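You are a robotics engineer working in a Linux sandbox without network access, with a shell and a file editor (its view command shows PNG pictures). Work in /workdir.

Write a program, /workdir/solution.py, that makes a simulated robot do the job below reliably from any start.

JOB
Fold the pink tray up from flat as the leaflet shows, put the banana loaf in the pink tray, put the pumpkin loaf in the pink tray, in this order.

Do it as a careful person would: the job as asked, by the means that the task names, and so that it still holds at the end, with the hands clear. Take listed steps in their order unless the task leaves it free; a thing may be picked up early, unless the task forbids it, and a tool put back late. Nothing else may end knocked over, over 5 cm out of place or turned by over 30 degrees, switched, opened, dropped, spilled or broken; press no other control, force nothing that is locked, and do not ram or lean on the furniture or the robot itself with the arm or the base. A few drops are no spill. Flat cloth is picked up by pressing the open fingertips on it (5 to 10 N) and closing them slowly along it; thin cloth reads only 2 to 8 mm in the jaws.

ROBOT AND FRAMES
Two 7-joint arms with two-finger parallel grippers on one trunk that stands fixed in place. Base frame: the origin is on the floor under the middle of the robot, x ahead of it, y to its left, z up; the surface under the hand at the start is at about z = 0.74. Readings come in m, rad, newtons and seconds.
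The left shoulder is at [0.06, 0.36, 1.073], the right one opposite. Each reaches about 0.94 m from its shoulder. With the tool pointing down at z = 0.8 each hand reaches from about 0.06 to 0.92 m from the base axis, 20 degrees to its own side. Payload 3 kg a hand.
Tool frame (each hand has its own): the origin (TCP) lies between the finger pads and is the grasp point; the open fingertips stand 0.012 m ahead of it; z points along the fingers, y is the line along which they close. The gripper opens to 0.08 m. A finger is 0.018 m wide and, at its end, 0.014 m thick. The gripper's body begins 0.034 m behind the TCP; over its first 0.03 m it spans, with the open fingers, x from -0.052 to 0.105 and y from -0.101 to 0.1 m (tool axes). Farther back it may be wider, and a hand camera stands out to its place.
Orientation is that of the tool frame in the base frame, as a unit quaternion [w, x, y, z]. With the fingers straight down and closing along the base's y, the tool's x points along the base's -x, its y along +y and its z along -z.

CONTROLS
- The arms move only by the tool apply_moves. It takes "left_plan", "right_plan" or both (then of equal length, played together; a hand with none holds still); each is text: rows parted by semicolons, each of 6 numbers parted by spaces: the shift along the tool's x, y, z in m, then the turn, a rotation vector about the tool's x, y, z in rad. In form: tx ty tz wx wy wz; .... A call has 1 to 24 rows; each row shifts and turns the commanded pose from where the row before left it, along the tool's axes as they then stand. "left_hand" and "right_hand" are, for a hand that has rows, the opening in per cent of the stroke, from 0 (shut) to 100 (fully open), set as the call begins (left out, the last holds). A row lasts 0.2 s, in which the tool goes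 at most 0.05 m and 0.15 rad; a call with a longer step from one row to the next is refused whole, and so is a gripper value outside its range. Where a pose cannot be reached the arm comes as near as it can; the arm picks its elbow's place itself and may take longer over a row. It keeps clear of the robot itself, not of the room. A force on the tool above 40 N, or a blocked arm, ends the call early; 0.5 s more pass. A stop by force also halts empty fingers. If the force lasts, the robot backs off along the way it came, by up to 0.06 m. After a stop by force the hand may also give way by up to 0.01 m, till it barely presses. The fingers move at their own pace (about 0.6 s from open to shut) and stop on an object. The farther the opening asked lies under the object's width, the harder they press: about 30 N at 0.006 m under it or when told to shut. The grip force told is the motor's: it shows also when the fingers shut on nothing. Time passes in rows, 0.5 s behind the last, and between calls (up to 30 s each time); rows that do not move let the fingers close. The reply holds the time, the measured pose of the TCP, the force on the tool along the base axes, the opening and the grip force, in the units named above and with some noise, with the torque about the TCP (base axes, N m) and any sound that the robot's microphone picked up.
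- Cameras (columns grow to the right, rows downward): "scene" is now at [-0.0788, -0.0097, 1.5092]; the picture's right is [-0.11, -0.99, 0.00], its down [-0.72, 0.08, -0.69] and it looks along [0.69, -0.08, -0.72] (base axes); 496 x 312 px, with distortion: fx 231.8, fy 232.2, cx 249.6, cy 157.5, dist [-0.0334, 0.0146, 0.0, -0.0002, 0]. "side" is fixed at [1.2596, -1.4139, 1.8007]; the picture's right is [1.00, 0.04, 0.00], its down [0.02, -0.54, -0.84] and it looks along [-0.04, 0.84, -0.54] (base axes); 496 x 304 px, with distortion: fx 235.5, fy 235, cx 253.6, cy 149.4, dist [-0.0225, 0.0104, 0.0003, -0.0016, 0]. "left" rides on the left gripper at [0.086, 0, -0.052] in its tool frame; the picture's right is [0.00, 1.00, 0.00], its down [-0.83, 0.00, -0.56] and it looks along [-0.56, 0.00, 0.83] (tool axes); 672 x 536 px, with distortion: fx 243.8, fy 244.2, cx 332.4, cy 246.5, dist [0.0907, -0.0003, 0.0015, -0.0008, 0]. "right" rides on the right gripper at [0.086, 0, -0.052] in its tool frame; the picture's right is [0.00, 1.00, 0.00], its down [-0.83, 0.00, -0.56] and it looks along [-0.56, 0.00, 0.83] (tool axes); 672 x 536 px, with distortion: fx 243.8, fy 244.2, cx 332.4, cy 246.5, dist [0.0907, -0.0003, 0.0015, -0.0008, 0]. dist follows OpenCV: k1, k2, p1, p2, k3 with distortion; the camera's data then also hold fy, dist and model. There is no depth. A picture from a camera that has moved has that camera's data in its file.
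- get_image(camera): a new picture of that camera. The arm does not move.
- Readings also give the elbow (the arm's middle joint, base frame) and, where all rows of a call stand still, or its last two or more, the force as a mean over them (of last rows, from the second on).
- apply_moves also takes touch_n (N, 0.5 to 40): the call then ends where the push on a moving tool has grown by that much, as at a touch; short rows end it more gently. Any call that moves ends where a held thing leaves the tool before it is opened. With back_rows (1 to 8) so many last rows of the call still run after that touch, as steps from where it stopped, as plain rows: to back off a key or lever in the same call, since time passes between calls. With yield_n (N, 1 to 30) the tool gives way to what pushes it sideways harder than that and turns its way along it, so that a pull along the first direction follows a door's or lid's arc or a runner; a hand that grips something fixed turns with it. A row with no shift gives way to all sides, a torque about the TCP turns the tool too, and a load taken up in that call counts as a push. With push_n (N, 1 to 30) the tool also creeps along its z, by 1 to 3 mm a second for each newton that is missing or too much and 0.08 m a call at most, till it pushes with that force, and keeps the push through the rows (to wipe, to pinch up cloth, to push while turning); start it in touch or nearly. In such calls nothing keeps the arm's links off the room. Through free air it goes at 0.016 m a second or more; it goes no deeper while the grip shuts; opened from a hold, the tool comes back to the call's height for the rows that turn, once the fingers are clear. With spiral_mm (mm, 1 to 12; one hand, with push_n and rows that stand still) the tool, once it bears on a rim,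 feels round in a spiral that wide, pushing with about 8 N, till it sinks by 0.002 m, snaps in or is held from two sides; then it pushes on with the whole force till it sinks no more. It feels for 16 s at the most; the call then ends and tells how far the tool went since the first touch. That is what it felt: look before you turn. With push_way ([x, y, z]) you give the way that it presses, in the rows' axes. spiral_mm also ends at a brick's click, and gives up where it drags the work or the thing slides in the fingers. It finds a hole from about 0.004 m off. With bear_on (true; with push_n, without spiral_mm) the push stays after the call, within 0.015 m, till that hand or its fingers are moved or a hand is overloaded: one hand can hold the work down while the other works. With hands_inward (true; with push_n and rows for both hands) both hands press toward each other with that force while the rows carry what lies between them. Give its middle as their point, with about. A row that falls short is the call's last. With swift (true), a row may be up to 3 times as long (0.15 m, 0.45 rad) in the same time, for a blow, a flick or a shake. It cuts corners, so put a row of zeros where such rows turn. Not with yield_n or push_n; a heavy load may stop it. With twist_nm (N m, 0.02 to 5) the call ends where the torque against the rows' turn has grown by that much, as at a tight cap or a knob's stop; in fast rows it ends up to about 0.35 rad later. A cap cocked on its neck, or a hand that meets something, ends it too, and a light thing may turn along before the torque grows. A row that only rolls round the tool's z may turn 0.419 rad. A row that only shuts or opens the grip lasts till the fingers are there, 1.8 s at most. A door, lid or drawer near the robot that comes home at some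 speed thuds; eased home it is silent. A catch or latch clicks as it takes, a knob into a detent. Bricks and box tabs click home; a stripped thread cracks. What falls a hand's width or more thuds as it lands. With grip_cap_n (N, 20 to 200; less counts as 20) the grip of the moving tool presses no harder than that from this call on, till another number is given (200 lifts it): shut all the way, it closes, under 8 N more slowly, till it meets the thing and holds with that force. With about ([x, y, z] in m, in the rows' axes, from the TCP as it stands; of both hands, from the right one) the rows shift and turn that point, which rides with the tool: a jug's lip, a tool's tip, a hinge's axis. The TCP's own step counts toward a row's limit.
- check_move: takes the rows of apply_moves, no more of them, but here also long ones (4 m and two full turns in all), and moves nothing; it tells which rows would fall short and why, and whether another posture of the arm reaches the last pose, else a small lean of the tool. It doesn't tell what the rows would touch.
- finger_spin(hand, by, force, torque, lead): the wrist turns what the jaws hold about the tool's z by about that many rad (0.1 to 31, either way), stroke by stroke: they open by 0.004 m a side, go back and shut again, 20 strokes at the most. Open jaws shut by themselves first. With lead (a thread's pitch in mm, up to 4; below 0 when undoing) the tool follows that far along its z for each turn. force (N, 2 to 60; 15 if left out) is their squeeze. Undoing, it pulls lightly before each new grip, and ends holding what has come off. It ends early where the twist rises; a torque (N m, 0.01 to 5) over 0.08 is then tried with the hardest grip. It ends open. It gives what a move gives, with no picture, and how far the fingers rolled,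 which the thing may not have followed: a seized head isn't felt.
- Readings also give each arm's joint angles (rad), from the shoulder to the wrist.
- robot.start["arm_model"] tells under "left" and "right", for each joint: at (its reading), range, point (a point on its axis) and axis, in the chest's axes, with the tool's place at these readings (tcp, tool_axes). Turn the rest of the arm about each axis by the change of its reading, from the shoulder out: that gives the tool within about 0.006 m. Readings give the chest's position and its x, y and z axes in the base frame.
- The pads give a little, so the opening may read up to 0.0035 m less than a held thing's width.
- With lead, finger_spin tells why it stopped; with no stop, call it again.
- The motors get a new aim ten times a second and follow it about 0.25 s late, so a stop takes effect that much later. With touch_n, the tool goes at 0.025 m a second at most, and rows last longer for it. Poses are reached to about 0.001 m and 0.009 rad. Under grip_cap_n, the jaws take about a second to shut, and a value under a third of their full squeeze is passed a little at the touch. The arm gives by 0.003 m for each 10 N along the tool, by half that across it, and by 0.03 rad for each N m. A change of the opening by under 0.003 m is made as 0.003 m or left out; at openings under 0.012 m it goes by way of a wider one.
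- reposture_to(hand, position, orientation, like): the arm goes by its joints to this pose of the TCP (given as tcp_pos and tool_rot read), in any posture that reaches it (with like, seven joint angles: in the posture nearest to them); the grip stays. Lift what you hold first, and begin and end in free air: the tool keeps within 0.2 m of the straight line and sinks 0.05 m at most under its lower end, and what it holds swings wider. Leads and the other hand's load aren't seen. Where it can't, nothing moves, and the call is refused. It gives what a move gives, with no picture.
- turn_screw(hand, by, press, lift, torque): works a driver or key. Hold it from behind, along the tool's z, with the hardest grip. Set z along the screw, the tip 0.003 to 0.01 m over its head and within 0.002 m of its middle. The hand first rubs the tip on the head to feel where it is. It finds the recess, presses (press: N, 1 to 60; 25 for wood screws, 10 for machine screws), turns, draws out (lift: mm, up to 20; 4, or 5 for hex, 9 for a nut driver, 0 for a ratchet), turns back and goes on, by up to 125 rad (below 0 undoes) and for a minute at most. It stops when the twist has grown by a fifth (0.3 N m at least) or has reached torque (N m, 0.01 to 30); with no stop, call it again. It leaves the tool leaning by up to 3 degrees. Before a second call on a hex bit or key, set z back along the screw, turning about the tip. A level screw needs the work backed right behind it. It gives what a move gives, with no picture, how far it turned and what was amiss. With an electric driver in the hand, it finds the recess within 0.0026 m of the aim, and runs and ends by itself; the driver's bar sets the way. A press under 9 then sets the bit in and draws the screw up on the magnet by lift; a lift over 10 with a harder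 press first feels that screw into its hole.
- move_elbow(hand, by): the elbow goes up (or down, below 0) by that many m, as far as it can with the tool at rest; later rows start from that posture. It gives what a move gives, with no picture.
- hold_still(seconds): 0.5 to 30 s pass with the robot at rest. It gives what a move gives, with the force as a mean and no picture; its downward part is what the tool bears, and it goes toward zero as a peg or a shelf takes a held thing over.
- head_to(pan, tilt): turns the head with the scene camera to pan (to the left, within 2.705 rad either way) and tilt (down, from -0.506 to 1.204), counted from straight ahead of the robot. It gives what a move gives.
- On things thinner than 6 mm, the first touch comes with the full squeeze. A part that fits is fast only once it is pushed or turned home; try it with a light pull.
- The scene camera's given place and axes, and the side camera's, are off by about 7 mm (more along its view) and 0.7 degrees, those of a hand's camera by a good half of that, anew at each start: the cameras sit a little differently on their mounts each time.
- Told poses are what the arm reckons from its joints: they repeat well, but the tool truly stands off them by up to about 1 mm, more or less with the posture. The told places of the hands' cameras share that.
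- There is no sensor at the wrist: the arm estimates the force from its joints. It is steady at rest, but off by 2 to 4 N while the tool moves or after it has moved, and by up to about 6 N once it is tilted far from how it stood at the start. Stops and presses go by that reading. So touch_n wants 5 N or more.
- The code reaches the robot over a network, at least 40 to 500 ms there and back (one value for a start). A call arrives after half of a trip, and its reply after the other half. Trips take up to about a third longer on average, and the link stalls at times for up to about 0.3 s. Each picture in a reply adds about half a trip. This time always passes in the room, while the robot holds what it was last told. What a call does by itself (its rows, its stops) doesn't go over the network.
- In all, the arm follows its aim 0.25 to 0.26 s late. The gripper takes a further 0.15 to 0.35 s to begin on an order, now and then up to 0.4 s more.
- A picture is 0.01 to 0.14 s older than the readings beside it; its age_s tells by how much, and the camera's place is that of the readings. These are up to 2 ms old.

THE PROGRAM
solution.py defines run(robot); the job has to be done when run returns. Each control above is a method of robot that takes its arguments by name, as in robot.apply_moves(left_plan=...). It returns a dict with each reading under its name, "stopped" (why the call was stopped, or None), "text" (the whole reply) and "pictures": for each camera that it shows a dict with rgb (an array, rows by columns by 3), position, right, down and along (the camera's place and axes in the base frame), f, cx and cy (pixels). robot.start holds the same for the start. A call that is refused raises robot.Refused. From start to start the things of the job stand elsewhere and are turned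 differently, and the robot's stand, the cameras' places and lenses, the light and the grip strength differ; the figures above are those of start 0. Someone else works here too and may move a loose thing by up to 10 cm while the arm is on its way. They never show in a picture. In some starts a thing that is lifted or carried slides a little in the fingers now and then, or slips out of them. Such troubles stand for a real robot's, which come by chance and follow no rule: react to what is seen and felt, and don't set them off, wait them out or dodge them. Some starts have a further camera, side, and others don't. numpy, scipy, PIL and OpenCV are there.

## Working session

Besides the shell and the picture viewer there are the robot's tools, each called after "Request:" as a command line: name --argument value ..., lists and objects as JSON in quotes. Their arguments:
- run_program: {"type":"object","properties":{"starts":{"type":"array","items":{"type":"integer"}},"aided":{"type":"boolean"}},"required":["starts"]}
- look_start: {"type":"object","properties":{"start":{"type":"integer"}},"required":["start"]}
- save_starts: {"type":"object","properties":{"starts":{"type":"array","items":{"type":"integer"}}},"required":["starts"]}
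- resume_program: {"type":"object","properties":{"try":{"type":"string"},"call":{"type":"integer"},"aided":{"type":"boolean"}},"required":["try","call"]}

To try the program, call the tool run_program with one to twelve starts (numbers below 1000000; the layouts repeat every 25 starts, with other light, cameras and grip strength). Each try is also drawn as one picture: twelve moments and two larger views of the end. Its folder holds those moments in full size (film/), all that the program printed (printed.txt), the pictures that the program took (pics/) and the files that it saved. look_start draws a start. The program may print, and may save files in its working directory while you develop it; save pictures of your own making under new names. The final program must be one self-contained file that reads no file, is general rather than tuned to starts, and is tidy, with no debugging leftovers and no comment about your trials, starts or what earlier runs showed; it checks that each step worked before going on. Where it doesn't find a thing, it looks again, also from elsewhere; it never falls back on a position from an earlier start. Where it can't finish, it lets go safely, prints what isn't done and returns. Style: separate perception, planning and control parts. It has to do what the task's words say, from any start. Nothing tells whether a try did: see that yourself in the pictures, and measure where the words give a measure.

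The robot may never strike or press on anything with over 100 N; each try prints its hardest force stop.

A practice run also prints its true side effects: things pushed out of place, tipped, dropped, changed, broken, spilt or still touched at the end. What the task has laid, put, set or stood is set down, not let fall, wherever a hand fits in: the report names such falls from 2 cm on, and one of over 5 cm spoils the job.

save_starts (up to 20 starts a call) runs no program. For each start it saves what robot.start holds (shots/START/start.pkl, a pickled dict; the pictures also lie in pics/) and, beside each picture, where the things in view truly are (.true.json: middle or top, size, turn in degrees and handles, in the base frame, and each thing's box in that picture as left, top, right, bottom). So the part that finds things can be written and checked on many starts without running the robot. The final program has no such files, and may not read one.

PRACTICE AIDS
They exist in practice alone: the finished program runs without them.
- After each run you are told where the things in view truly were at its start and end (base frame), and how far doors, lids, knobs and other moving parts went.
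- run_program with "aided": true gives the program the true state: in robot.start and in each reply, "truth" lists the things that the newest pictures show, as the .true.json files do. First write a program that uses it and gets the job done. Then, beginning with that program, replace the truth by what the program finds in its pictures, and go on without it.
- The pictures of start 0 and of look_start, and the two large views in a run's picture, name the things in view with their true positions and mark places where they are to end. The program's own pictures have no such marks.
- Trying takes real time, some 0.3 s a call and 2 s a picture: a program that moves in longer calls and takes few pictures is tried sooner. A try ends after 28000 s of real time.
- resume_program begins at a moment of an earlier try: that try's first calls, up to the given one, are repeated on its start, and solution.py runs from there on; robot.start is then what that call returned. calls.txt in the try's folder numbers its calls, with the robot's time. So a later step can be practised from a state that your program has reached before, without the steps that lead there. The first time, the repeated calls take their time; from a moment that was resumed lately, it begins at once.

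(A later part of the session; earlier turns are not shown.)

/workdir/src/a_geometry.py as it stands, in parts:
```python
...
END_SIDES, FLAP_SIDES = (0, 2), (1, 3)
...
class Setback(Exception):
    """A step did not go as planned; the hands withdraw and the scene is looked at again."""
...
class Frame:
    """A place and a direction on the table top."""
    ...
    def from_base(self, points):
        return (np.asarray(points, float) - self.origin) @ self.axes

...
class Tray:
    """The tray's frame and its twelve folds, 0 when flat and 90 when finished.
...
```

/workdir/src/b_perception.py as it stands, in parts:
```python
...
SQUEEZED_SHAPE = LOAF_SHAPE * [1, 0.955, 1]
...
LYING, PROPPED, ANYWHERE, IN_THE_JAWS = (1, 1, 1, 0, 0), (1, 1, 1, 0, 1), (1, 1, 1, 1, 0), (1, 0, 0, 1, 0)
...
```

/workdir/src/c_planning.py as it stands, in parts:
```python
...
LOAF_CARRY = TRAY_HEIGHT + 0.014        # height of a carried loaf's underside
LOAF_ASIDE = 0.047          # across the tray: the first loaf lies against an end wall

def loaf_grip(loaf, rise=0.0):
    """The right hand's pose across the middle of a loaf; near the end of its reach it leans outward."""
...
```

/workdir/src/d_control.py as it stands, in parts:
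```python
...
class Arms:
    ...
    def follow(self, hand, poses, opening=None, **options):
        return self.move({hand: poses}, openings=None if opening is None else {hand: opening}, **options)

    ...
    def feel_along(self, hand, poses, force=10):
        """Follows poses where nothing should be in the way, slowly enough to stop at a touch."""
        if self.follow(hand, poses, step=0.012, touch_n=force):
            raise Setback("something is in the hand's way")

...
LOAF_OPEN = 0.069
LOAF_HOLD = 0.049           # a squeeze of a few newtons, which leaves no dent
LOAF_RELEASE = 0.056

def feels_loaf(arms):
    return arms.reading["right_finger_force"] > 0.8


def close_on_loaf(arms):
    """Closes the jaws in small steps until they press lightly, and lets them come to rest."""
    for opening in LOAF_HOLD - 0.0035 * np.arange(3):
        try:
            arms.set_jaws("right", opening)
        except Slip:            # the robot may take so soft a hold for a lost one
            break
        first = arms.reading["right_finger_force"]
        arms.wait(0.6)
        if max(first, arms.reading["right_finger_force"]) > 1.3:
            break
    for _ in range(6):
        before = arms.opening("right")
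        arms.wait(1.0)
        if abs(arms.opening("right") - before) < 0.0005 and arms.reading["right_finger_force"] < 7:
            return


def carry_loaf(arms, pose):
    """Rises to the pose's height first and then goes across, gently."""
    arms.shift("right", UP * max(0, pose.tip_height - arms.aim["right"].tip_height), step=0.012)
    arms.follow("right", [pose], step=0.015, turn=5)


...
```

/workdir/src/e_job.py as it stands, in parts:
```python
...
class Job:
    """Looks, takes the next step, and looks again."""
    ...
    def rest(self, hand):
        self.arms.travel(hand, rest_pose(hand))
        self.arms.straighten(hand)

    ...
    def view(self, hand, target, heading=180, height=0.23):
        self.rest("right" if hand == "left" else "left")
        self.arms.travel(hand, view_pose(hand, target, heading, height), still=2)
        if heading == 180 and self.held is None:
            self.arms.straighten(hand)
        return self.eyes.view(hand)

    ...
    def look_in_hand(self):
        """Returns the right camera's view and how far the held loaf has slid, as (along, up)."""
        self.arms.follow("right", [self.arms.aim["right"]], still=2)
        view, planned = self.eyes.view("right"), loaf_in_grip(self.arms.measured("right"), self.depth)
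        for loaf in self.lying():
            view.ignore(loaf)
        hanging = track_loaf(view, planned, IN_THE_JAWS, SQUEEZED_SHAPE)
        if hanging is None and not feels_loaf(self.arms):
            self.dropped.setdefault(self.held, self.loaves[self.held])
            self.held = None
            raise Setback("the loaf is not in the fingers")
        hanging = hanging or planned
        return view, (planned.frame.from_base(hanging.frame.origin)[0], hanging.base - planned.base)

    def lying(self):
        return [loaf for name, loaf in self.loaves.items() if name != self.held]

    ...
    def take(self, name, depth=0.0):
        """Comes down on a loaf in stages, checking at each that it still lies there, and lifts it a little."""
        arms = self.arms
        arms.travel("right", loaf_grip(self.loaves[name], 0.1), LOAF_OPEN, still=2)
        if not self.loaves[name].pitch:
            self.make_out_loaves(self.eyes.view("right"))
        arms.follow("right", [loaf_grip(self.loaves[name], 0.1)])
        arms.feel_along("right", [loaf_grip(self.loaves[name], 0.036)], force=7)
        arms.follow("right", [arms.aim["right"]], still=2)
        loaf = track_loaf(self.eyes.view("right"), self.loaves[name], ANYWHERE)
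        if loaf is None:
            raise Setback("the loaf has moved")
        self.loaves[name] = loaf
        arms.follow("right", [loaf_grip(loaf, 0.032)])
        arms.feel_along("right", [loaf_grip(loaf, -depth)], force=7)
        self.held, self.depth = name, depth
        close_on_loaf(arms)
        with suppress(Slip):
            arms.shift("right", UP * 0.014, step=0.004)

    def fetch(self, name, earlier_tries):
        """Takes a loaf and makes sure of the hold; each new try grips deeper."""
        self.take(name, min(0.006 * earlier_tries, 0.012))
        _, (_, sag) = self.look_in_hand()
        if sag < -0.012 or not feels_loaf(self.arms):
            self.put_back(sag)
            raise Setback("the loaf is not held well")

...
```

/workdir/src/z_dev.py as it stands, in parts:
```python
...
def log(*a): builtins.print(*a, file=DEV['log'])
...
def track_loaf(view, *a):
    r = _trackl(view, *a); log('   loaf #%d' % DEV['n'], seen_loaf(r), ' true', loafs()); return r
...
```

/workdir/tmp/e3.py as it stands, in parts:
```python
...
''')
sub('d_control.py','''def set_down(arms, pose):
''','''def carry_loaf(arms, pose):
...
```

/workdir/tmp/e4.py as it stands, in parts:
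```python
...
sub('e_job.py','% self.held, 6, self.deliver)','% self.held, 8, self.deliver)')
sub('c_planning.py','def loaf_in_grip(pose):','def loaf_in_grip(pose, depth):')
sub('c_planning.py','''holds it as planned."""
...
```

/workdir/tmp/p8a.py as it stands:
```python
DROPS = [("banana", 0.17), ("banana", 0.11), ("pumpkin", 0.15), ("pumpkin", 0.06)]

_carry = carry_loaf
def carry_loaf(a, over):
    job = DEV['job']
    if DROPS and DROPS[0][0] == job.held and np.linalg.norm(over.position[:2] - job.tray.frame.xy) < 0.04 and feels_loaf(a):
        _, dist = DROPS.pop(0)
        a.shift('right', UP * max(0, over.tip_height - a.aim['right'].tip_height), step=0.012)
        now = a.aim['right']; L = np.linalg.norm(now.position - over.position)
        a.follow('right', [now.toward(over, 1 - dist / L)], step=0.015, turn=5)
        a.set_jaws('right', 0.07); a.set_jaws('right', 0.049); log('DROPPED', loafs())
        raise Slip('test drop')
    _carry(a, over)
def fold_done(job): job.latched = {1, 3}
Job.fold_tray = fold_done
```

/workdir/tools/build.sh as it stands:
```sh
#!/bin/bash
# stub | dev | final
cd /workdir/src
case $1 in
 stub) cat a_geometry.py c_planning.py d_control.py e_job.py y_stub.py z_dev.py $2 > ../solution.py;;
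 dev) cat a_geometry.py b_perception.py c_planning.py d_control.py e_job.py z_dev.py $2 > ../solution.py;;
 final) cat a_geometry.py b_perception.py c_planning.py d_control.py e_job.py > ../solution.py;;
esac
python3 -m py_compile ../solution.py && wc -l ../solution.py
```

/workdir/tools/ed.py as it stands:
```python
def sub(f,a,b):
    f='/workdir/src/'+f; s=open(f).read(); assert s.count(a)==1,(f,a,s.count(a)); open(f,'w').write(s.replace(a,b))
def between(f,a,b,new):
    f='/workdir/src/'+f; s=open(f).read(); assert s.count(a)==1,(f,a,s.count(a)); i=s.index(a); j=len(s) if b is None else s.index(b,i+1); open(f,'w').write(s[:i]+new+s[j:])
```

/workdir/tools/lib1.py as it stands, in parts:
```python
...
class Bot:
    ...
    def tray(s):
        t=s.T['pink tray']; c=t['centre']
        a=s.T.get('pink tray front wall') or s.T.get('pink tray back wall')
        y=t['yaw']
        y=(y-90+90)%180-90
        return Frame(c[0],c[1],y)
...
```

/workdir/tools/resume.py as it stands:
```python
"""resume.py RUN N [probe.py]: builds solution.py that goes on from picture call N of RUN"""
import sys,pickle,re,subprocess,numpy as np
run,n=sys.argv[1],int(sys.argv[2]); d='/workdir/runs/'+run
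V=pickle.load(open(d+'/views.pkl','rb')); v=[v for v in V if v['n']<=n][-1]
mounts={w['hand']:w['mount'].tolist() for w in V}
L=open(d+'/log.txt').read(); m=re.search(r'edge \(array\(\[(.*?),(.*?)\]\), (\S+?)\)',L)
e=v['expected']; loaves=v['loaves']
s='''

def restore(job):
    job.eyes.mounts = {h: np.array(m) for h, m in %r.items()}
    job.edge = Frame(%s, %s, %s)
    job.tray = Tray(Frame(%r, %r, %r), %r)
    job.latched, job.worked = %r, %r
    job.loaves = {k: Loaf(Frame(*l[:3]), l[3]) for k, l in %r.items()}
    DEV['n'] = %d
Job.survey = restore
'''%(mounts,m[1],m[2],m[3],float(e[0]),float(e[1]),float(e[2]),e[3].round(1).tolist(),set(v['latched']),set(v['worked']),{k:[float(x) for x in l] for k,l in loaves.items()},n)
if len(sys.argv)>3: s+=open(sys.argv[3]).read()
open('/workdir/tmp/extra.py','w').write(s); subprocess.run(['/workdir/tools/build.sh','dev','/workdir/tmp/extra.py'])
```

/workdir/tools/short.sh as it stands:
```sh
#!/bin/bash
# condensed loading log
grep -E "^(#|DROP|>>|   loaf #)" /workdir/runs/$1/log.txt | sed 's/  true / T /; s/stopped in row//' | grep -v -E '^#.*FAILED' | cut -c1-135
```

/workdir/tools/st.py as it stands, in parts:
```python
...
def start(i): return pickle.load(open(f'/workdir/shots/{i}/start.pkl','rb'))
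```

```bash
cd /workdir && cat > tmp/e5.py <<'E'
import sys; sys.path.insert(0,'/workdir/tools')
from ed import *
between('e_job.py','''        arms.feel_along("right", [loaf_grip(self.loaves[name], 0.036)], force=7)''','        self.held, self.depth = name, depth','''        arms.feel_along("right", [loaf_grip(self.loaves[name], 0.036)], force=7)
        loaf = self.loaves[name]
        if name not in self.dropped:        # a fallen loaf may lie on any side, which misleads from close by
            arms.follow("right", [arms.aim["right"]], still=2)
            loaf = track_loaf(self.eyes.view("right"), loaf, ANYWHERE)
            if loaf is None:
                raise Setback("the loaf has moved")
            self.loaves[name] = loaf
        arms.feel_along("right", [loaf_grip(loaf, 0.032), loaf_grip(loaf, -depth)], force=7)
''')
E
python3 tmp/e5.py && python3 tools/resume.py 046_start2 498 tmp/p8a.py
```

```text
1691 ../solution.py
```

Request:
resume_program --try "046_start2" --call 498 --aided true

```text
start 2: the program ran to its end; ended at 1066 s after 370 calls; force stops 0; side effects: bs banana was dropped, not set down; banana loaf was let fall 15 cm into its place; picture: runs/054_start2/film.png
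truly, at the start (base frame, m): pink tray middle [0.734, 0.159, 0.741], turned 81.0 degrees; banana loaf middle [0.656, -0.284, 0.771], turned -34.0 degrees; pink tray inside top [0.73, 0.159, 0.743], turned 81.0 degrees; pumpkin loaf middle [0.707, -0.208, 0.771], turned -34.0 degrees; loaf board middle [0.682, -0.246, 0.744], turned -34.0 degrees; pink tray left inner wall middle [0.708, -0.009, 0.741], turned to 0.0 degrees (shut 90.0, open 0.0); pink tray back wall middle [0.63, 0.175, 0.741], turned to -0.0 degrees (shut 90.0, open 0.0); pink tray right back ear middle [0.649, 0.289, 0.741], turned to 0.0 degrees (shut 90.0, open 0.0); pink tray left wall top middle [0.712, 0.02, 0.741], turned to 0.0 degrees (shut 90.0, open 0.0); pink tray left back ear middle [0.613, 0.061, 0.741], turned to 0.0 degrees (shut 90.0, open 0.0); pink tray left outer wall middle [0.717, 0.05, 0.741], turned to 0.0 degrees (shut 90.0, open 0.0); pink tray right outer wall middle [0.751, 0.267, 0.741], turned to 0.0 degrees (shut 90.0, open 0.0); pink tray left front ear middle [0.819, 0.028, 0.741], turned to 0.0 degrees (shut 90.0, open 0.0); pink tray right wall top middle [0.756, 0.297, 0.741], turned to 0.0 degrees (shut 90.0, open 0.0); pink tray right inner wall middle [0.76, 0.326, 0.741], turned to 0.0 degrees (shut 90.0, open 0.0); pink tray front wall middle [0.838, 0.142, 0.741], turned to 0.0 degrees (shut 90.0, open 0.0)
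truly, at the end (base frame, m): pink tray middle [0.621, 0.055, 0.741], turned -180.0 degrees; banana loaf middle [0.66, -0.304, 0.801], turned 132.0 degrees; pink tray inside top [0.621, 0.051, 0.743], turned -180.0 degrees; pumpkin loaf middle [0.709, -0.21, 0.771], turned -34.0 degrees; loaf board middle [0.682, -0.248, 0.744], turned -34.0 degrees
truly, parts that move: pink tray left inner wall turns from 90 (shut) to 0 (open) degrees: 0 at the start, 0 to 90 on the way, 90 at the end; pink tray back wall turns from 90 (shut) to 0 (open) degrees: -0 at the start, -0 to 89.5 on the way, 89.5 at the end; pink tray right back ear turns from 90 (shut) to 0 (open) degrees: 0 at the start, 0 to 89.6 on the way, 89.6 at the end; pink tray left wall top turns from 90 (shut) to 0 (open) degrees: 0 at the start, 0 to 89.3 on the way, 89.3 at the end; pink tray left back ear turns from 90 (shut) to 0 (open) degrees: 0 at the start, 0 to 89.6 on the way, 89.6 at the end; pink tray left outer wall turns from 90 (shut) to 0 (open) degrees: 0 at the start, 0 to 89.5 on the way, 89.5 at the end; pink tray right outer wall turns from 90 (shut) to 0 (open) degrees: 0 at the start, 0 to 89.5 on the way, 89.5 at the end; pink tray left front ear turns from 90 (shut) to 0 (open) degrees: 0 at the start, 0 to 89.6 on the way, 89.6 at the end
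#537 setting the banana loaf down: test drop
#540 setting the banana loaf down: the loaf is not in the fingers
#626 setting the banana loaf down: test drop
#629 setting the banana loaf down: the loaf is not in the fingers
#687 picking the banana loaf up: the loaf is not held well
#720 picking the banana loaf up: the loaf is not in the fingers
#760 loading: the banana loaf is not in sight
#796 loading: the banana loaf is not in sight
#868 Stopping: loading did not succeed in 4 tries.
#868 Not done: putting the banana loaf in the tray, putting the pumpkin loaf in the tray.
#868 END real 456
```

```bash
cd /workdir; sed -n '/^#626-629/,/^#7[0-9][0-9]-720/p' runs/054_start2/log.txt | grep -v -E "joints|  true \(|see #" | sed 's/  true / T /; s/stopped in row//; s/ p(0.70[0-9] -0.2[0-9]* 0.771 y-.*//' | cut -c1-130 | head -60; grep DROPPED runs/054_start2/log.txt; grep "loaves #72[0-9]" runs/054_start2/log.txt | cut -c1-150
```

```text
#626-629 t=818 setting the banana loaf down FAILED
   loaves #632 p(0.708 -0.207 0.771 y147 p0) b(0.618 -0.111 0.771 y2 p0) T b(0.618 -0.117 0.770 y-1 t80)
   loaves #635  T b(0.618 -0.117 0.770 y-1 t80)
#635-649 t=842 moving the tray
   loaves #654 b(0.621 -0.112 0.763 y-2 p0) T b(0.618 -0.117 0.770 y-1 t80)
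   loaves #657 p(0.707 -0.208 0.771 y146 p0) b(0.618 -0.109 0.763 y-0 p0) T b(0.618 -0.117 0.770 y-1 t80)
   loaves #660 b(0.622 -0.120 0.763 y-9 p0) T b(0.618 -0.117 0.770 y-1 t80)
   loaves #663 b(0.621 -0.111 0.763 y-1 p0) T b(0.618 -0.117 0.770 y-1 t80)
      held #671 tip 0.0126 op 0.0497 ff 0.2 F [0.8, -0.9, 1.7] 
      held #672 tip 0.0126 op 0.0497 ff 0.0 F [0.9, -0.9, 1.8] 
      held #674 tip 0.0129 op 0.0392 ff 9.0 F [1.2, -2.1, 1.9]  2 (right hand): the held thing left the tool;
      held #675 tip 0.0129 op 0.0461 ff 1.4 F [1.6, -0.4, 1.3] 
      held #676 tip 0.0129 op 0.0461 ff 1.5 F [1.9, -0.5, 1.2] 
      held #678 tip 0.0263 op 0.0457 ff 0.5 F [1.1, -1.1, -1.3] 
      held #680 tip 0.0263 op 0.0457 ff 0.6 F [1.1, -1.1, -0.7] 
   loaf #681 (0.628 -0.111 0.756 y179 p0) T b(0.620 -0.110 0.767 y1 t90)
      held #683 tip 0.0336 op 0.0457 ff 1.1 F [0.8, -0.9, 0.2] 
      held #685 tip 0.0336 op 0.0558 ff 0.4 F [-0.5, -0.5, -1.4] 
      held #687 tip 0.0900 op 0.0558 ff 0.1 F [0.7, -2.0, -1.0] 
>> picking the banana loaf up: the loaf is not held well
#660-687 t=880 picking the banana loaf up FAILED
   loaves #692 b(0.621 -0.103 0.763 y-0 p0) T b(0.619 -0.108 0.766 y0 t83)
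   loaves #695 p(0.707 -0.209 0.771 y146 p0) b(0.619 -0.099 0.763 y-4 p0) T b(0.619 -0.108 0.766 y0 t83)
   loaves #698 b(0.621 -0.109 0.763 y-7 p0) T b(0.619 -0.108 0.766 y0 t83)
   loaves #701 b(0.621 -0.102 0.763 y1 p0) T b(0.619 -0.108 0.766 y0 t83)
      held #709 tip 0.0120 op 0.0490 ff 0.8 F [1.3, -1.2, 2.3] 
      held #710 tip 0.0120 op 0.0490 ff 0.3 F [1.4, -1.2, 2.4] 
      held #712 tip 0.0116 op 0.0392 ff 9.5 F [1.3, -1.1, 2.2]  3 (right hand): the held thing left the tool;
      held #713 tip 0.0117 op 0.0410 ff 13.7 F [1.8, -1.0, 1.6] 
      held #714 tip 0.0117 op 0.0457 ff 1.6 F [1.4, -0.8, 2.8] 
      held #715 tip 0.0117 op 0.0457 ff 1.1 F [1.4, -0.9, 2.8] 
      held #717 tip 0.0249 op 0.0454 ff 0.6 F [0.3, 0.3, -0.3] 
      held #719 tip 0.0250 op 0.0454 ff 0.5 F [-0.1, 0.4, 0.5] 
   loaf #720 None T b(0.618 -0.102 0.767 y1 t89)
>> picking the banana loaf up: the loaf is not in the fingers
#698-722 t=916 picking the banana loaf up FAILED
   loaves #727  T b(0.579 -0.103 0.942 y0 t90)
   loaves #730  T b(0.666 -0.209 0.942 y0 t90)
   loaves #733  T b(0.639 -0.240 0.942 y0 t90)
   loaves #736 p(0.708 -0.209 0.771 y147 p0) T b(0.758 -0.240 0.942 y0 t90)
   loaves #739 p(0.709 -0.209 0.771 y146 p0) T b(0.618 -0.050 0.941 y0 t90)
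   loaves #742  T b(0.559 -0.420 0.942 y0 t90)
   loaves #745 p(0.709 -0.209 0.771 y146 p0) T b(0.530 -0.104 0.982 y70 t90)
   loaves #748  T b(0.617 -0.211 0.981 y70 t90)
   loaves #751  T b(0.590 -0.242 0.981 y70 t90)
   loaves #754  T b(0.710 -0.242 0.981 y70 t90)
   loaves #757  T b(0.570 -0.052 0.981 y70 t90)
   loaves #760  T b(0.510 -0.422 0.981 y70 t90)
>> loading: the banana loaf is not in sight
#498-760 t=952 loading FAILED
   loaves #763  T b(0.578 -0.101 0.941 y0 t90)
   loaves #766  T b(0.667 -0.209 0.941 y0 t90)
   loaves #769  T b(0.639 -0.240 0.941 y0 t90)
   loaves #772 p(0.709 -0.209 0.771 y147 p0) T b(0.758 -0.240 0.941 y0 t90)
   loaves #775 p(0.710 -0.209 0.771 y146 p0) T b(0.618 -0.050 0.940 y0 t90)
   loaves #778  T b(0.559 -0.419 0.941 y0 t90)
   loaves #781 p(0.709 -0.209 0.771 y146 p0) T b(0.530 -0.104 0.981 y70 t90)
   loaves #784  T b(0.619 -0.210 0.981 y70 t90)
   loaves #787  T b(0.590 -0.241 0.981 y70 t90)
   loaves #790  T b(0.710 -0.241 0.981 y70 t90)
DROPPED b(0.631 -0.154 0.788 y-14 t35) p(0.708 -0.208 0.771 y-34 t0)
DROPPED b(0.618 -0.117 0.770 y-1 t80) p(0.708 -0.209 0.771 y-34 t0)
   loaves #727   true b(0.579 -0.103 0.942 y0 t90) p(0.709 -0.210 0.771 y-34 t0)
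```

```bash
cd /workdir && cat > tmp/e6.py <<'E'
import sys; sys.path.insert(0,'/workdir/tools')
from ed import *
sub('d_control.py','''def close_on_loaf(arms):
    """Closes the jaws in small steps until they press lightly, and lets them come to rest."""
    for opening in LOAF_HOLD - 0.0035 * np.arange(3):
''','''def close_on_loaf(arms, openings):
    """Closes the jaws through the openings until they press lightly, and lets them come to rest."""
    for opening in openings:
''')
sub('d_control.py','''LOAF_HOLD = 0.049           # a squeeze of a few newtons, which leaves no dent
''','''LOAF_HOLDS = (0.049, 0.0455, 0.042)     # the first gives a squeeze of a few newtons, which leaves no dent
''')
sub('d_control.py','''def carry_loaf(arms, pose):''','''def regains_loaf(arms):
    """Closes slack jaws a little further. Returns whether there is a loaf between them."""
    if not feels_loaf(arms):
        close_on_loaf(arms, [arms.opening("right") - 0.0035])
    return feels_loaf(arms)


def carry_loaf(arms, pose):''')
sub('e_job.py','close_on_loaf(arms)','close_on_loaf(arms, LOAF_HOLDS)')
between('e_job.py','        hanging = track_loaf(view, planned, IN_THE_JAWS','    def lying(self):','''        hanging = None if self.held in self.dropped else track_loaf(view, planned, IN_THE_JAWS, SQUEEZED_SHAPE)
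        if hanging is not None:
            return view, (planned.frame.from_base(hanging.frame.origin)[0], hanging.base - planned.base)
        if regains_loaf(self.arms):
            return view, (0.0, -MOST_SAG)
        self.dropped.setdefault(self.held, self.loaves[self.held])
        self.held = None
        raise Setback("the loaf is not in the fingers")

''')
sub('e_job.py','if sag < -0.012 or','if sag < -MOST_SAG or')
sub('c_planning.py','''LOAF_ASIDE =''','''MOST_SAG = 0.012            # a loaf that hangs lower in the fingers is gripped anew
LOAF_ASIDE =''')
E
python3 tmp/e6.py && python3 tools/resume.py 046_start2 498 tmp/p8a.py
```

```text
1700 ../solution.py
```

Request:
resume_program --try "046_start2" --call 498 --aided true

```text
start 2: the program ran to its end; ended at 1078 s after 382 calls; force stops 0; side effects: none; picture: runs/055_start2/film.png
truly, at the start (base frame, m): pink tray middle [0.734, 0.159, 0.741], turned 81.0 degrees; banana loaf middle [0.656, -0.284, 0.771], turned -34.0 degrees; pink tray inside top [0.73, 0.159, 0.743], turned 81.0 degrees; pumpkin loaf middle [0.707, -0.208, 0.771], turned -34.0 degrees; loaf board middle [0.682, -0.246, 0.744], turned -34.0 degrees; pink tray left inner wall middle [0.708, -0.009, 0.741], turned to 0.0 degrees (shut 90.0, open 0.0); pink tray back wall middle [0.63, 0.175, 0.741], turned to -0.0 degrees (shut 90.0, open 0.0); pink tray right back ear middle [0.649, 0.289, 0.741], turned to 0.0 degrees (shut 90.0, open 0.0); pink tray left wall top middle [0.712, 0.02, 0.741], turned to 0.0 degrees (shut 90.0, open 0.0); pink tray left back ear middle [0.613, 0.061, 0.741], turned to 0.0 degrees (shut 90.0, open 0.0); pink tray left outer wall middle [0.717, 0.05, 0.741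], turned to 0.0 degrees (shut 90.0, open 0.0); pink tray right outer wall middle [0.751, 0.267, 0.741], turned to 0.0 degrees (shut 90.0, open 0.0); pink tray left front ear middle [0.819, 0.028, 0.741], turned to 0.0 degrees (shut 90.0, open 0.0); pink tray right wall top middle [0.756, 0.297, 0.741], turned to 0.0 degrees (shut 90.0, open 0.0); pink tray right inner wall middle [0.76, 0.326, 0.741], turned to 0.0 degrees (shut 90.0, open 0.0); pink tray front wall middle [0.838, 0.142, 0.741], turned to 0.0 degrees (shut 90.0, open 0.0)
truly, at the end (base frame, m): pink tray middle [0.62, 0.06, 0.741], turned -180.0 degrees; banana loaf middle [0.618, 0.108, 0.768], turned 2.0 degrees; pink tray inside top [0.62, 0.056, 0.743], turned -180.0 degrees; pumpkin loaf middle [0.62, 0.036, 0.766], turned 0.0 degrees; loaf board middle [0.682, -0.246, 0.744], turned -34.0 degrees; pink tray back wall middle [0.62, -0.019, 0.768], turned to 89.7 degrees (shut 90.0, open 0.0); pink tray right wall top middle [0.54, 0.06, 0.795], turned to 89.9 degrees (shut 90.0, open 0.0); pink tray right outer wall middle [0.536, 0.06, 0.768], turned to 89.5 degrees (shut 90.0, open 0.0); pink tray right inner wall middle [0.544, 0.06, 0.768], turned to 89.4 degrees (shut 90.0, open 0.0)
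truly, parts that move: pink tray left inner wall turns from 90 (shut) to 0 (open) degrees: 0 at the start, 0 to 90 on the way, 90 at the end; pink tray back wall turns from 90 (shut) to 0 (open) degrees: -0 at the start, -0 to 89.7 on the way, 89.7 at the end; pink tray right back ear turns from 90 (shut) to 0 (open) degrees: 0 at the start, 0 to 89.6 on the way, 89.6 at the end; pink tray left wall top turns from 90 (shut) to 0 (open) degrees: 0 at the start, 0 to 89.3 on the way, 89.3 at the end; pink tray left back ear turns from 90 (shut) to 0 (open) degrees: 0 at the start, 0 to 89.6 on the way, 89.6 at the end; pink tray left outer wall turns from 90 (shut) to 0 (open) degrees: 0 at the start, 0 to 89.5 on the way, 89.5 at the end; pink tray right outer wall turns from 90 (shut) to 0 (open) degrees: 0 at the start, 0 to 89.5 on the way, 89.5 at the end; pink tray left front ear turns from 90 (shut) to 0 (open) degrees: 0 at the start, 0 to 89.6 on the way, 89.6 at the end
#537 setting the banana loaf down: test drop
#544 setting the banana loaf down: the loaf is not in the fingers
#611 setting the banana loaf down: test drop
#618 setting the banana loaf down: the loaf is not in the fingers
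#737 setting the pumpkin loaf down: stopped in row 5 (right hand): the held thing left the tool; the commanded pose is now the measured
#744 setting the pumpkin loaf down: the loaf is not in the fingers
#781 setting the pumpkin loaf down: test drop
#788 setting the pumpkin loaf down: the loaf is not in the fingers
#880 The tray is folded and both loaves lie in it.
#880 END real 378
```

```bash
cd /workdir; cp -r src tmp/src_055; sed -n '/held #72[0-9]/,/^#7[0-9][0-9]-744/p' runs/055_start2/log.txt | grep -v -E "joints|  true \(|see #" | sed 's/  true / T /; s/stopped in row//' | cut -c1-150 | head -24; tools/short.sh 055_start2 | sed -n '/#744/,$p'; grep DROPPED runs/055_start2/log.txt; tail -4 runs/055_start2/log.txt | cut -c1-170
```

```text
      held #725 tip 0.0337 op 0.0497 ff 1.9 F [1.1, 0.1, 1.9] 
      held #726 tip 0.0337 op 0.0497 ff 2.8 F [1.0, 0.1, 2.0] 
      held #727 tip 0.0337 op 0.0497 ff 2.0 F [1.0, 0.1, 2.0] 
      held #729 tip 0.0471 op 0.0497 ff 2.0 F [0.1, -0.7, -1.5] 
      held #731 tip 0.0477 op 0.0497 ff 2.4 F [-0.5, -0.6, -1.6] 
   loaf #732 (0.709 -0.209 0.783 y146 p0) T b(0.617 0.100 0.768 y4 t83) p(0.708 -0.208 0.785 y-34 t0)
#711-732 t=930 picking the pumpkin loaf up
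      held #734 tip 0.0476 op 0.0497 ff 2.6 F [-0.5, -0.7, -1.5] 
   loaf #735 (0.709 -0.209 0.783 y146 p0) T b(0.617 0.100 0.768 y4 t83) p(0.708 -0.208 0.785 y-34 t0)
      held #737 tip 0.0901 op 0.0486 ff 0.0 F [1.7, 0.0, 1.3]  5 (right hand): the held thing left the tool;
>> setting the pumpkin loaf down:  5 (right hand): the held thing left the tool; the commanded pose is now the measured one
#732-737 t=933 setting the pumpkin loaf down FAILED
      held #739 tip 0.0901 op 0.0486 ff 0.0 F [1.0, -0.6, 1.2] 
   loaf #740 None T b(0.617 0.100 0.768 y4 t83) p(0.704 -0.215 0.771 y-33 t0)
      held #742 tip 0.0901 op 0.0446 ff 0.0 F [1.1, -0.6, 1.2] 
      held #743 tip 0.0901 op 0.0446 ff 0.1 F [1.0, -0.5, 1.2] 
      held #744 tip 0.0901 op 0.0446 ff 0.0 F [1.1, -0.5, 1.2] 
>> setting the pumpkin loaf down: the loaf is not in the fingers
#737-744 t=939 setting the pumpkin loaf down FAILED
DROPPED b(0.631 -0.153 0.787 y-15 t35) p(0.707 -0.208 0.771 y-34 t0)
DROPPED b(0.629 -0.112 0.770 y-1 t65) p(0.708 -0.208 0.771 y-34 t0)
DROPPED b(0.617 0.100 0.768 y4 t83) p(0.639 -0.020 0.817 y-7 t0)
   see #878 (0.6194 0.0617 90.5) 89 90 90|90 90 90|89 90 90|90 90 90 m0.10 err [-0.6  1.7  0.5] fold 1
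#498-878 t=1075 loading
>> The tray is folded and both loaves lie in it.
>> END real 378
```

View /workdir/runs/055_start2/film.png

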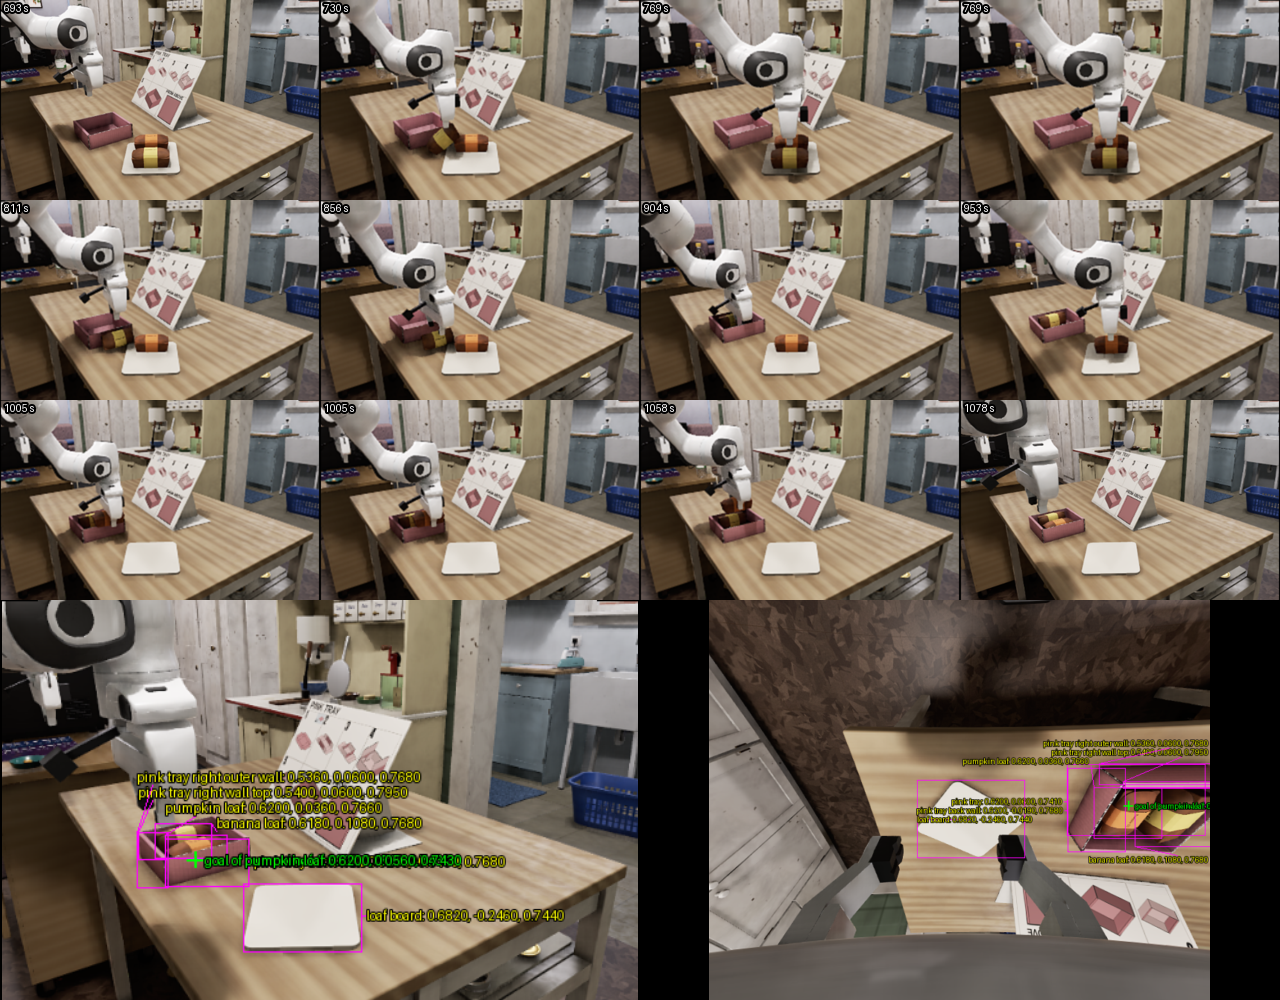

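```bash
cd /workdir && cat > tmp/p9.py <<'E'

DONE = set()
def upset(job, kind):
    if kind in DONE: return
    DONE.add(kind)
    k = int(abs(job.arms.robot.start['left_tcp_pos'][0]) * 1e4) + len(DONE)
    dx, dy, dyaw = [(-0.03, 0.05, 8), (-0.012, -0.025, -6), (-0.07, 0.0, 0), (0.0, -0.08, 12), (-0.02, 0.015, 0)][k % 5]
    f = job.tray.frame; job.tray = Tray(Frame(f.xy[0] + dx, f.xy[1] + dy, f.yaw + dyaw), job.tray.folds)
    log('UPSET', kind, dx, dy, dyaw)
_fold, _place = Job.fold, Job.place_tray
def fold(job, step, n): upset(job, step.kind); _fold(job, step, n)
def place_tray(job, side, place): upset(job, 'carry' if job.tray.folds[END_SIDES, 0].max() >= 60 else 'drag'); _place(job, side, place)
Job.fold, Job.place_tray = fold, place_tray
E
tools/build.sh dev /workdir/tmp/p9.py
```

```text
1688 ../solution.py
```

Request:
run_program --starts '[3,8,1]' --aided true

```text
start 3: the program ran to its end; ended at 923 s after 739 calls; force stops 0; side effects: none; picture: runs/056_start3/film.png
truly, at the start (base frame, m): pink tray middle [0.717, 0.211, 0.741], turned -64.0 degrees; banana loaf middle [0.736, -0.323, 0.771], turned 5.0 degrees; pink tray inside top [0.721, 0.213, 0.743], turned -64.0 degrees; pumpkin loaf middle [0.728, -0.231, 0.771], turned 5.0 degrees; pink tray front wall middle [0.622, 0.164, 0.741], turned to 0.0 degrees (shut 90.0, open 0.0); pink tray left front ear middle [0.572, 0.268, 0.741], turned to 0.0 degrees (shut 90.0, open 0.0); pink tray left outer wall middle [0.668, 0.309, 0.741], turned to 0.0 degrees (shut 90.0, open 0.0); pink tray left wall top middle [0.655, 0.336, 0.741], turned to 0.0 degrees (shut 90.0, open 0.0); pink tray right front ear middle [0.675, 0.061, 0.741], turned to 0.0 degrees (shut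 90.0, open 0.0); pink tray left inner wall middle [0.641, 0.362, 0.741], turned to 0.0 degrees (shut 90.0, open 0.0); loaf board middle [0.732, -0.277, 0.744], turned 5.0 degrees; pink tray right outer wall middle [0.766, 0.113, 0.741], turned to 0.0 degrees (shut 90.0, open 0.0); pink tray right wall top middle [0.779, 0.086, 0.741], turned to 0.0 degrees (shut 90.0, open 0.0); pink tray left back ear middle [0.759, 0.361, 0.741], turned to 0.0 degrees (shut 90.0, open 0.0); pink tray back wall middle [0.812, 0.258, 0.741], turned to -0.0 degrees (shut 90.0, open 0.0); pink tray right inner wall middle [0.793, 0.06, 0.741], turned to 0.0 degrees (shut 90.0, open 0.0)
truly, at the end (base frame, m): pink tray middle [0.669, 0.0, 0.741], turned -180.0 degrees; banana loaf middle [0.669, 0.047, 0.766], turned 0.0 degrees; pink tray inside top [0.669, -0.004, 0.743], turned -180.0 degrees; pumpkin loaf middle [0.666, -0.023, 0.766], turned 0.0 degrees; pink tray right back ear middle [0.589, -0.044, 0.767], turned to 89.6 degrees (shut 90.0, open 0.0); pink tray back wall middle [0.669, -0.08, 0.768], turned to 89.4 degrees (shut 90.0, open 0.0); pink tray right wall top middle [0.589, -0.001, 0.795], turned to 89.9 degrees (shut 90.0, open 0.0); loaf board middle [0.732, -0.277, 0.744], turned 5.0 degrees; pink tray right outer wall middle [0.585, -0.001, 0.768], turned to 89.5 degrees (shut 90.0, open 0.0); pink tray right inner wall middle [0.593, -0.001, 0.768], turned to 89.3 degrees (shut 90.0, open 0.0); pink tray right front ear middle [0.589, 0.043, 0.767], turned to 89.6 degrees (shut 90.0, open 0.0); pink tray left back ear middle [0.749, -0.044, 0.767], turned to 89.6 degrees (shut 90.0, open 0.0); pink tray left wall top middle [0.749, 0.0, 0.795], turned to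 87.8 degrees (shut 90.0, open 0.0)
truly, parts that move: pink tray front wall turns from 90 (shut) to 0 (open) degrees: 0 at the start, 0 to 135.8 on the way, 89.3 at the end; pink tray left front ear turns from 90 (shut) to 0 (open) degrees: 0 at the start, -1.8 to 159.1 on the way, 89.6 at the end; pink tray left outer wall turns from 90 (shut) to 0 (open) degrees: 0 at the start, -0.9 to 90.5 on the way, 89.5 at the end; pink tray left wall top turns from 90 (shut) to 0 (open) degrees: 0 at the start, -0.2 to 99.2 on the way, 87.8 at the end; pink tray right front ear turns from 90 (shut) to 0 (open) degrees: 0 at the start, -1.7 to 163.9 on the way, 89.6 at the end; pink tray left inner wall turns from 90 (shut) to 0 (open) degrees: 0 at the start, 0 to 109.4 on the way, 91.4 at the end; pink tray right outer wall turns from 90 (shut) to 0 (open) degrees: 0 at the start, -1.4 to 90.5 on the way, 89.5 at the end; pink tray right wall top turns from 90 (shut) to 0 (open) degrees: 0 at the start, -0.1 to 99.6 on the way, 89.9 at the end
#160 placing the tray to lift wall 0.0: the wall is not in the jaws
#440 roll flap 1.0: the double wall is not in the jaws
#739 The tray is folded and both loaves lie in it.
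#739 END real 1165

start 8: the program ran to its end; ended at 1068 s after 697 calls; force stops 0; side effects: none; picture: runs/056_start8/film.png
truly, at the start (base frame, m): pink tray middle [0.704, 0.226, 0.741], turned 128.0 degrees; banana loaf middle [0.711, -0.059, 0.771], turned 171.0 degrees; pink tray inside top [0.701, 0.224, 0.743], turned 128.0 degrees; pumpkin loaf middle [0.697, -0.15, 0.771], turned 171.0 degrees; pink tray right back ear middle [0.551, 0.254, 0.741], turned to 0.0 degrees (shut 90.0, open 0.0); pink tray right inner wall middle [0.601, 0.36, 0.741], turned to 0.0 degrees (shut 90.0, open 0.0); pink tray right wall top middle [0.619, 0.337, 0.741], turned to 0.0 degrees (shut 90.0, open 0.0); pink tray right outer wall middle [0.637, 0.313, 0.741], turned to 0.0 degrees (shut 90.0, open 0.0); pink tray back wall middle [0.621, 0.162, 0.741], turned to 0.0 degrees (shut 90.0, open 0.0); pink tray right front ear middle [0.717, 0.381, 0.741], turned to 0.0 degrees (shut 90.0, open 0.0); pink tray front wall middle [0.788, 0.29, 0.741], turned to 0.0 degrees (shut 90.0, open 0.0); pink tray left back ear middle [0.692, 0.071, 0.741], turned to 0.0 degrees (shut 90.0, open 0.0); pink tray left outer wall middle [0.772, 0.139, 0.741], turned to 0.0 degrees (shut 90.0, open 0.0); pink tray left wall top middle [0.79, 0.115, 0.741], turned to 0.0 degrees (shut 90.0, open 0.0)
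truly, at the end (base frame, m): pink tray middle [0.629, 0.12, 0.741], turned 180.0 degrees; banana loaf middle [0.629, 0.168, 0.766], turned 178.0 degrees; pink tray inside top [0.629, 0.116, 0.743], turned 180.0 degrees; pumpkin loaf middle [0.628, 0.098, 0.766], turned 179.0 degrees; loaf board middle [0.704, -0.105, 0.744], turned 171.0 degrees; pink tray back wall middle [0.629, 0.041, 0.768], turned to 89.4 degrees (shut 90.0, open 0.0); pink tray right back ear middle [0.549, 0.076, 0.767], turned to 89.6 degrees (shut 90.0, open 0.0); pink tray front wall middle [0.63, 0.199, 0.768], turned to 89.4 degrees (shut 90.0, open 0.0); pink tray right wall top middle [0.549, 0.12, 0.795], turned to 88.6 degrees (shut 90.0, open 0.0)
truly, parts that move: pink tray right back ear turns from 90 (shut) to 0 (open) degrees: 0 at the start, -13.3 to 159.3 on the way, 89.6 at the end; pink tray right inner wall turns from 90 (shut) to 0 (open) degrees: 0 at the start, 0 to 107 on the way, 90.6 at the end; pink tray right wall top turns from 90 (shut) to 0 (open) degrees: 0 at the start, -0.2 to 99.9 on the way, 88.6 at the end; pink tray right outer wall turns from 90 (shut) to 0 (open) degrees: 0 at the start, -2.1 to 90.5 on the way, 89.5 at the end; pink tray back wall turns from 90 (shut) to 0 (open) degrees: 0 at the start, 0 to 142.8 on the way, 89.4 at the end; pink tray right front ear turns from 90 (shut) to 0 (open) degrees: 0 at the start, -9.8 to 164.1 on the way, 89.6 at the end; pink tray front wall turns from 90 (shut) to 0 (open) degrees: 0 at the start, 0 to 141.1 on the way, 89.4 at the end; pink tray left back ear turns from 90 (shut) to 0 (open) degrees: 0 at the start, -13.3 to 163.7 on the way, 89.6 at the end
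#138 crease wall 2.0: something is in the hand's way
#264 tuck ear 0.1: something is in the hand's way
#418 roll flap 3.0: the wall is not in the jaws
#697 The tray is folded and both loaves lie in it.
#697 END real 1239

start 1: the program ran to its end; ended at 1130 s after 754 calls; force stops 0; side effects: none; picture: runs/056_start1/film.png
truly, at the start (base frame, m): pink tray middle [0.711, 0.183, 0.741], turned 95.0 degrees; banana loaf middle [0.809, -0.296, 0.771], turned 4.0 degrees; pink tray inside top [0.707, 0.183, 0.743], turned 95.0 degrees; pumpkin loaf middle [0.803, -0.205, 0.771], turned 4.0 degrees; pink tray right back ear middle [0.597, 0.289, 0.741], turned to 0.0 degrees (shut 90.0, open 0.0); pink tray back wall middle [0.606, 0.174, 0.741], turned to -0.0 degrees (shut 90.0, open 0.0); pink tray right outer wall middle [0.701, 0.293, 0.741], turned to 0.0 degrees (shut 90.0, open 0.0); pink tray right wall top middle [0.699, 0.323, 0.741], turned to 0.0 degrees (shut 90.0, open 0.0); pink tray right inner wall middle [0.696, 0.352, 0.741], turned to 0.0 degrees (shut 90.0, open 0.0); pink tray left back ear middle [0.618, 0.059, 0.741], turned to 0.0 degrees (shut 90.0, open 0.0); pink tray right front ear middle [0.805, 0.308, 0.741], turned to 0.0 degrees (shut 90.0, open 0.0); pink tray left outer wall middle [0.721, 0.074, 0.741], turned to 0.0 degrees (shut 90.0, open 0.0); pink tray front wall middle [0.817, 0.193, 0.741], turned to 0.0 degrees (shut 90.0, open 0.0); loaf board middle [0.806, -0.25, 0.744], turned 4.0 degrees; pink tray left wall top middle [0.724, 0.044, 0.741], turned to 0.0 degrees (shut 90.0, open 0.0); pink tray left inner wall middle [0.727, 0.015, 0.741], turned to 0.0 degrees (shut 90.0, open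 0.0)
truly, at the end (base frame, m): pink tray middle [0.67, -0.005, 0.741], turned 180.0 degrees; banana loaf middle [0.67, 0.042, 0.766], turned -1.0 degrees; pink tray inside top [0.67, -0.009, 0.743], turned 180.0 degrees; pumpkin loaf middle [0.669, -0.028, 0.766], turned -1.0 degrees; pink tray right back ear middle [0.59, -0.049, 0.767], turned to 89.6 degrees (shut 90.0, open 0.0); pink tray right wall top middle [0.59, -0.005, 0.795], turned to 90.0 degrees (shut 90.0, open 0.0); pink tray back wall middle [0.67, -0.085, 0.768], turned to 89.4 degrees (shut 90.0, open 0.0); pink tray right outer wall middle [0.586, -0.005, 0.768], turned to 89.5 degrees (shut 90.0, open 0.0); pink tray right inner wall middle [0.594, -0.005, 0.768], turned to 89.2 degrees (shut 90.0, open 0.0); pink tray right front ear middle [0.59, 0.038, 0.767], turned to 89.6 degrees (shut 90.0, open 0.0); loaf board middle [0.806, -0.25, 0.744], turned 4.0 degrees; pink tray left back ear middle [0.75, -0.049, 0.767], turned to 89.6 degrees (shut 90.0, open 0.0); pink tray left wall top middle [0.75, -0.006, 0.795], turned to 87.4 degrees (shut 90.0, open 0.0)
truly, parts that move: pink tray right back ear turns from 90 (shut) to 0 (open) degrees: 0 at the start, 0 to 162.1 on the way, 89.6 at the end; pink tray back wall turns from 90 (shut) to 0 (open) degrees: -0 at the start, -0 to 130.8 on the way, 89.4 at the end; pink tray right outer wall turns from 90 (shut) to 0 (open) degrees: 0 at the start, -1.2 to 90.5 on the way, 89.5 at the end; pink tray right wall top turns from 90 (shut) to 0 (open) degrees: 0 at the start, -0.1 to 99.7 on the way, 90 at the end; pink tray right inner wall turns from 90 (shut) to 0 (open) degrees: 0 at the start, 0 to 106.2 on the way, 89.2 at the end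; pink tray left back ear turns from 90 (shut) to 0 (open) degrees: 0 at the start, -0.1 to 163.1 on the way, 89.6 at the end; pink tray right front ear turns from 90 (shut) to 0 (open) degrees: 0 at the start, -9.7 to 161.1 on the way, 89.6 at the end; pink tray left outer wall turns from 90 (shut) to 0 (open) degrees: 0 at the start, -1.8 to 90.5 on the way, 89.5 at the end
#164 placing the tray to lift wall 0.0: the wall is not in the jaws
#448 roll flap 3.0: the double wall is not in the jaws
#754 The tray is folded and both loaves lie in it.
#754 END real 1361
```

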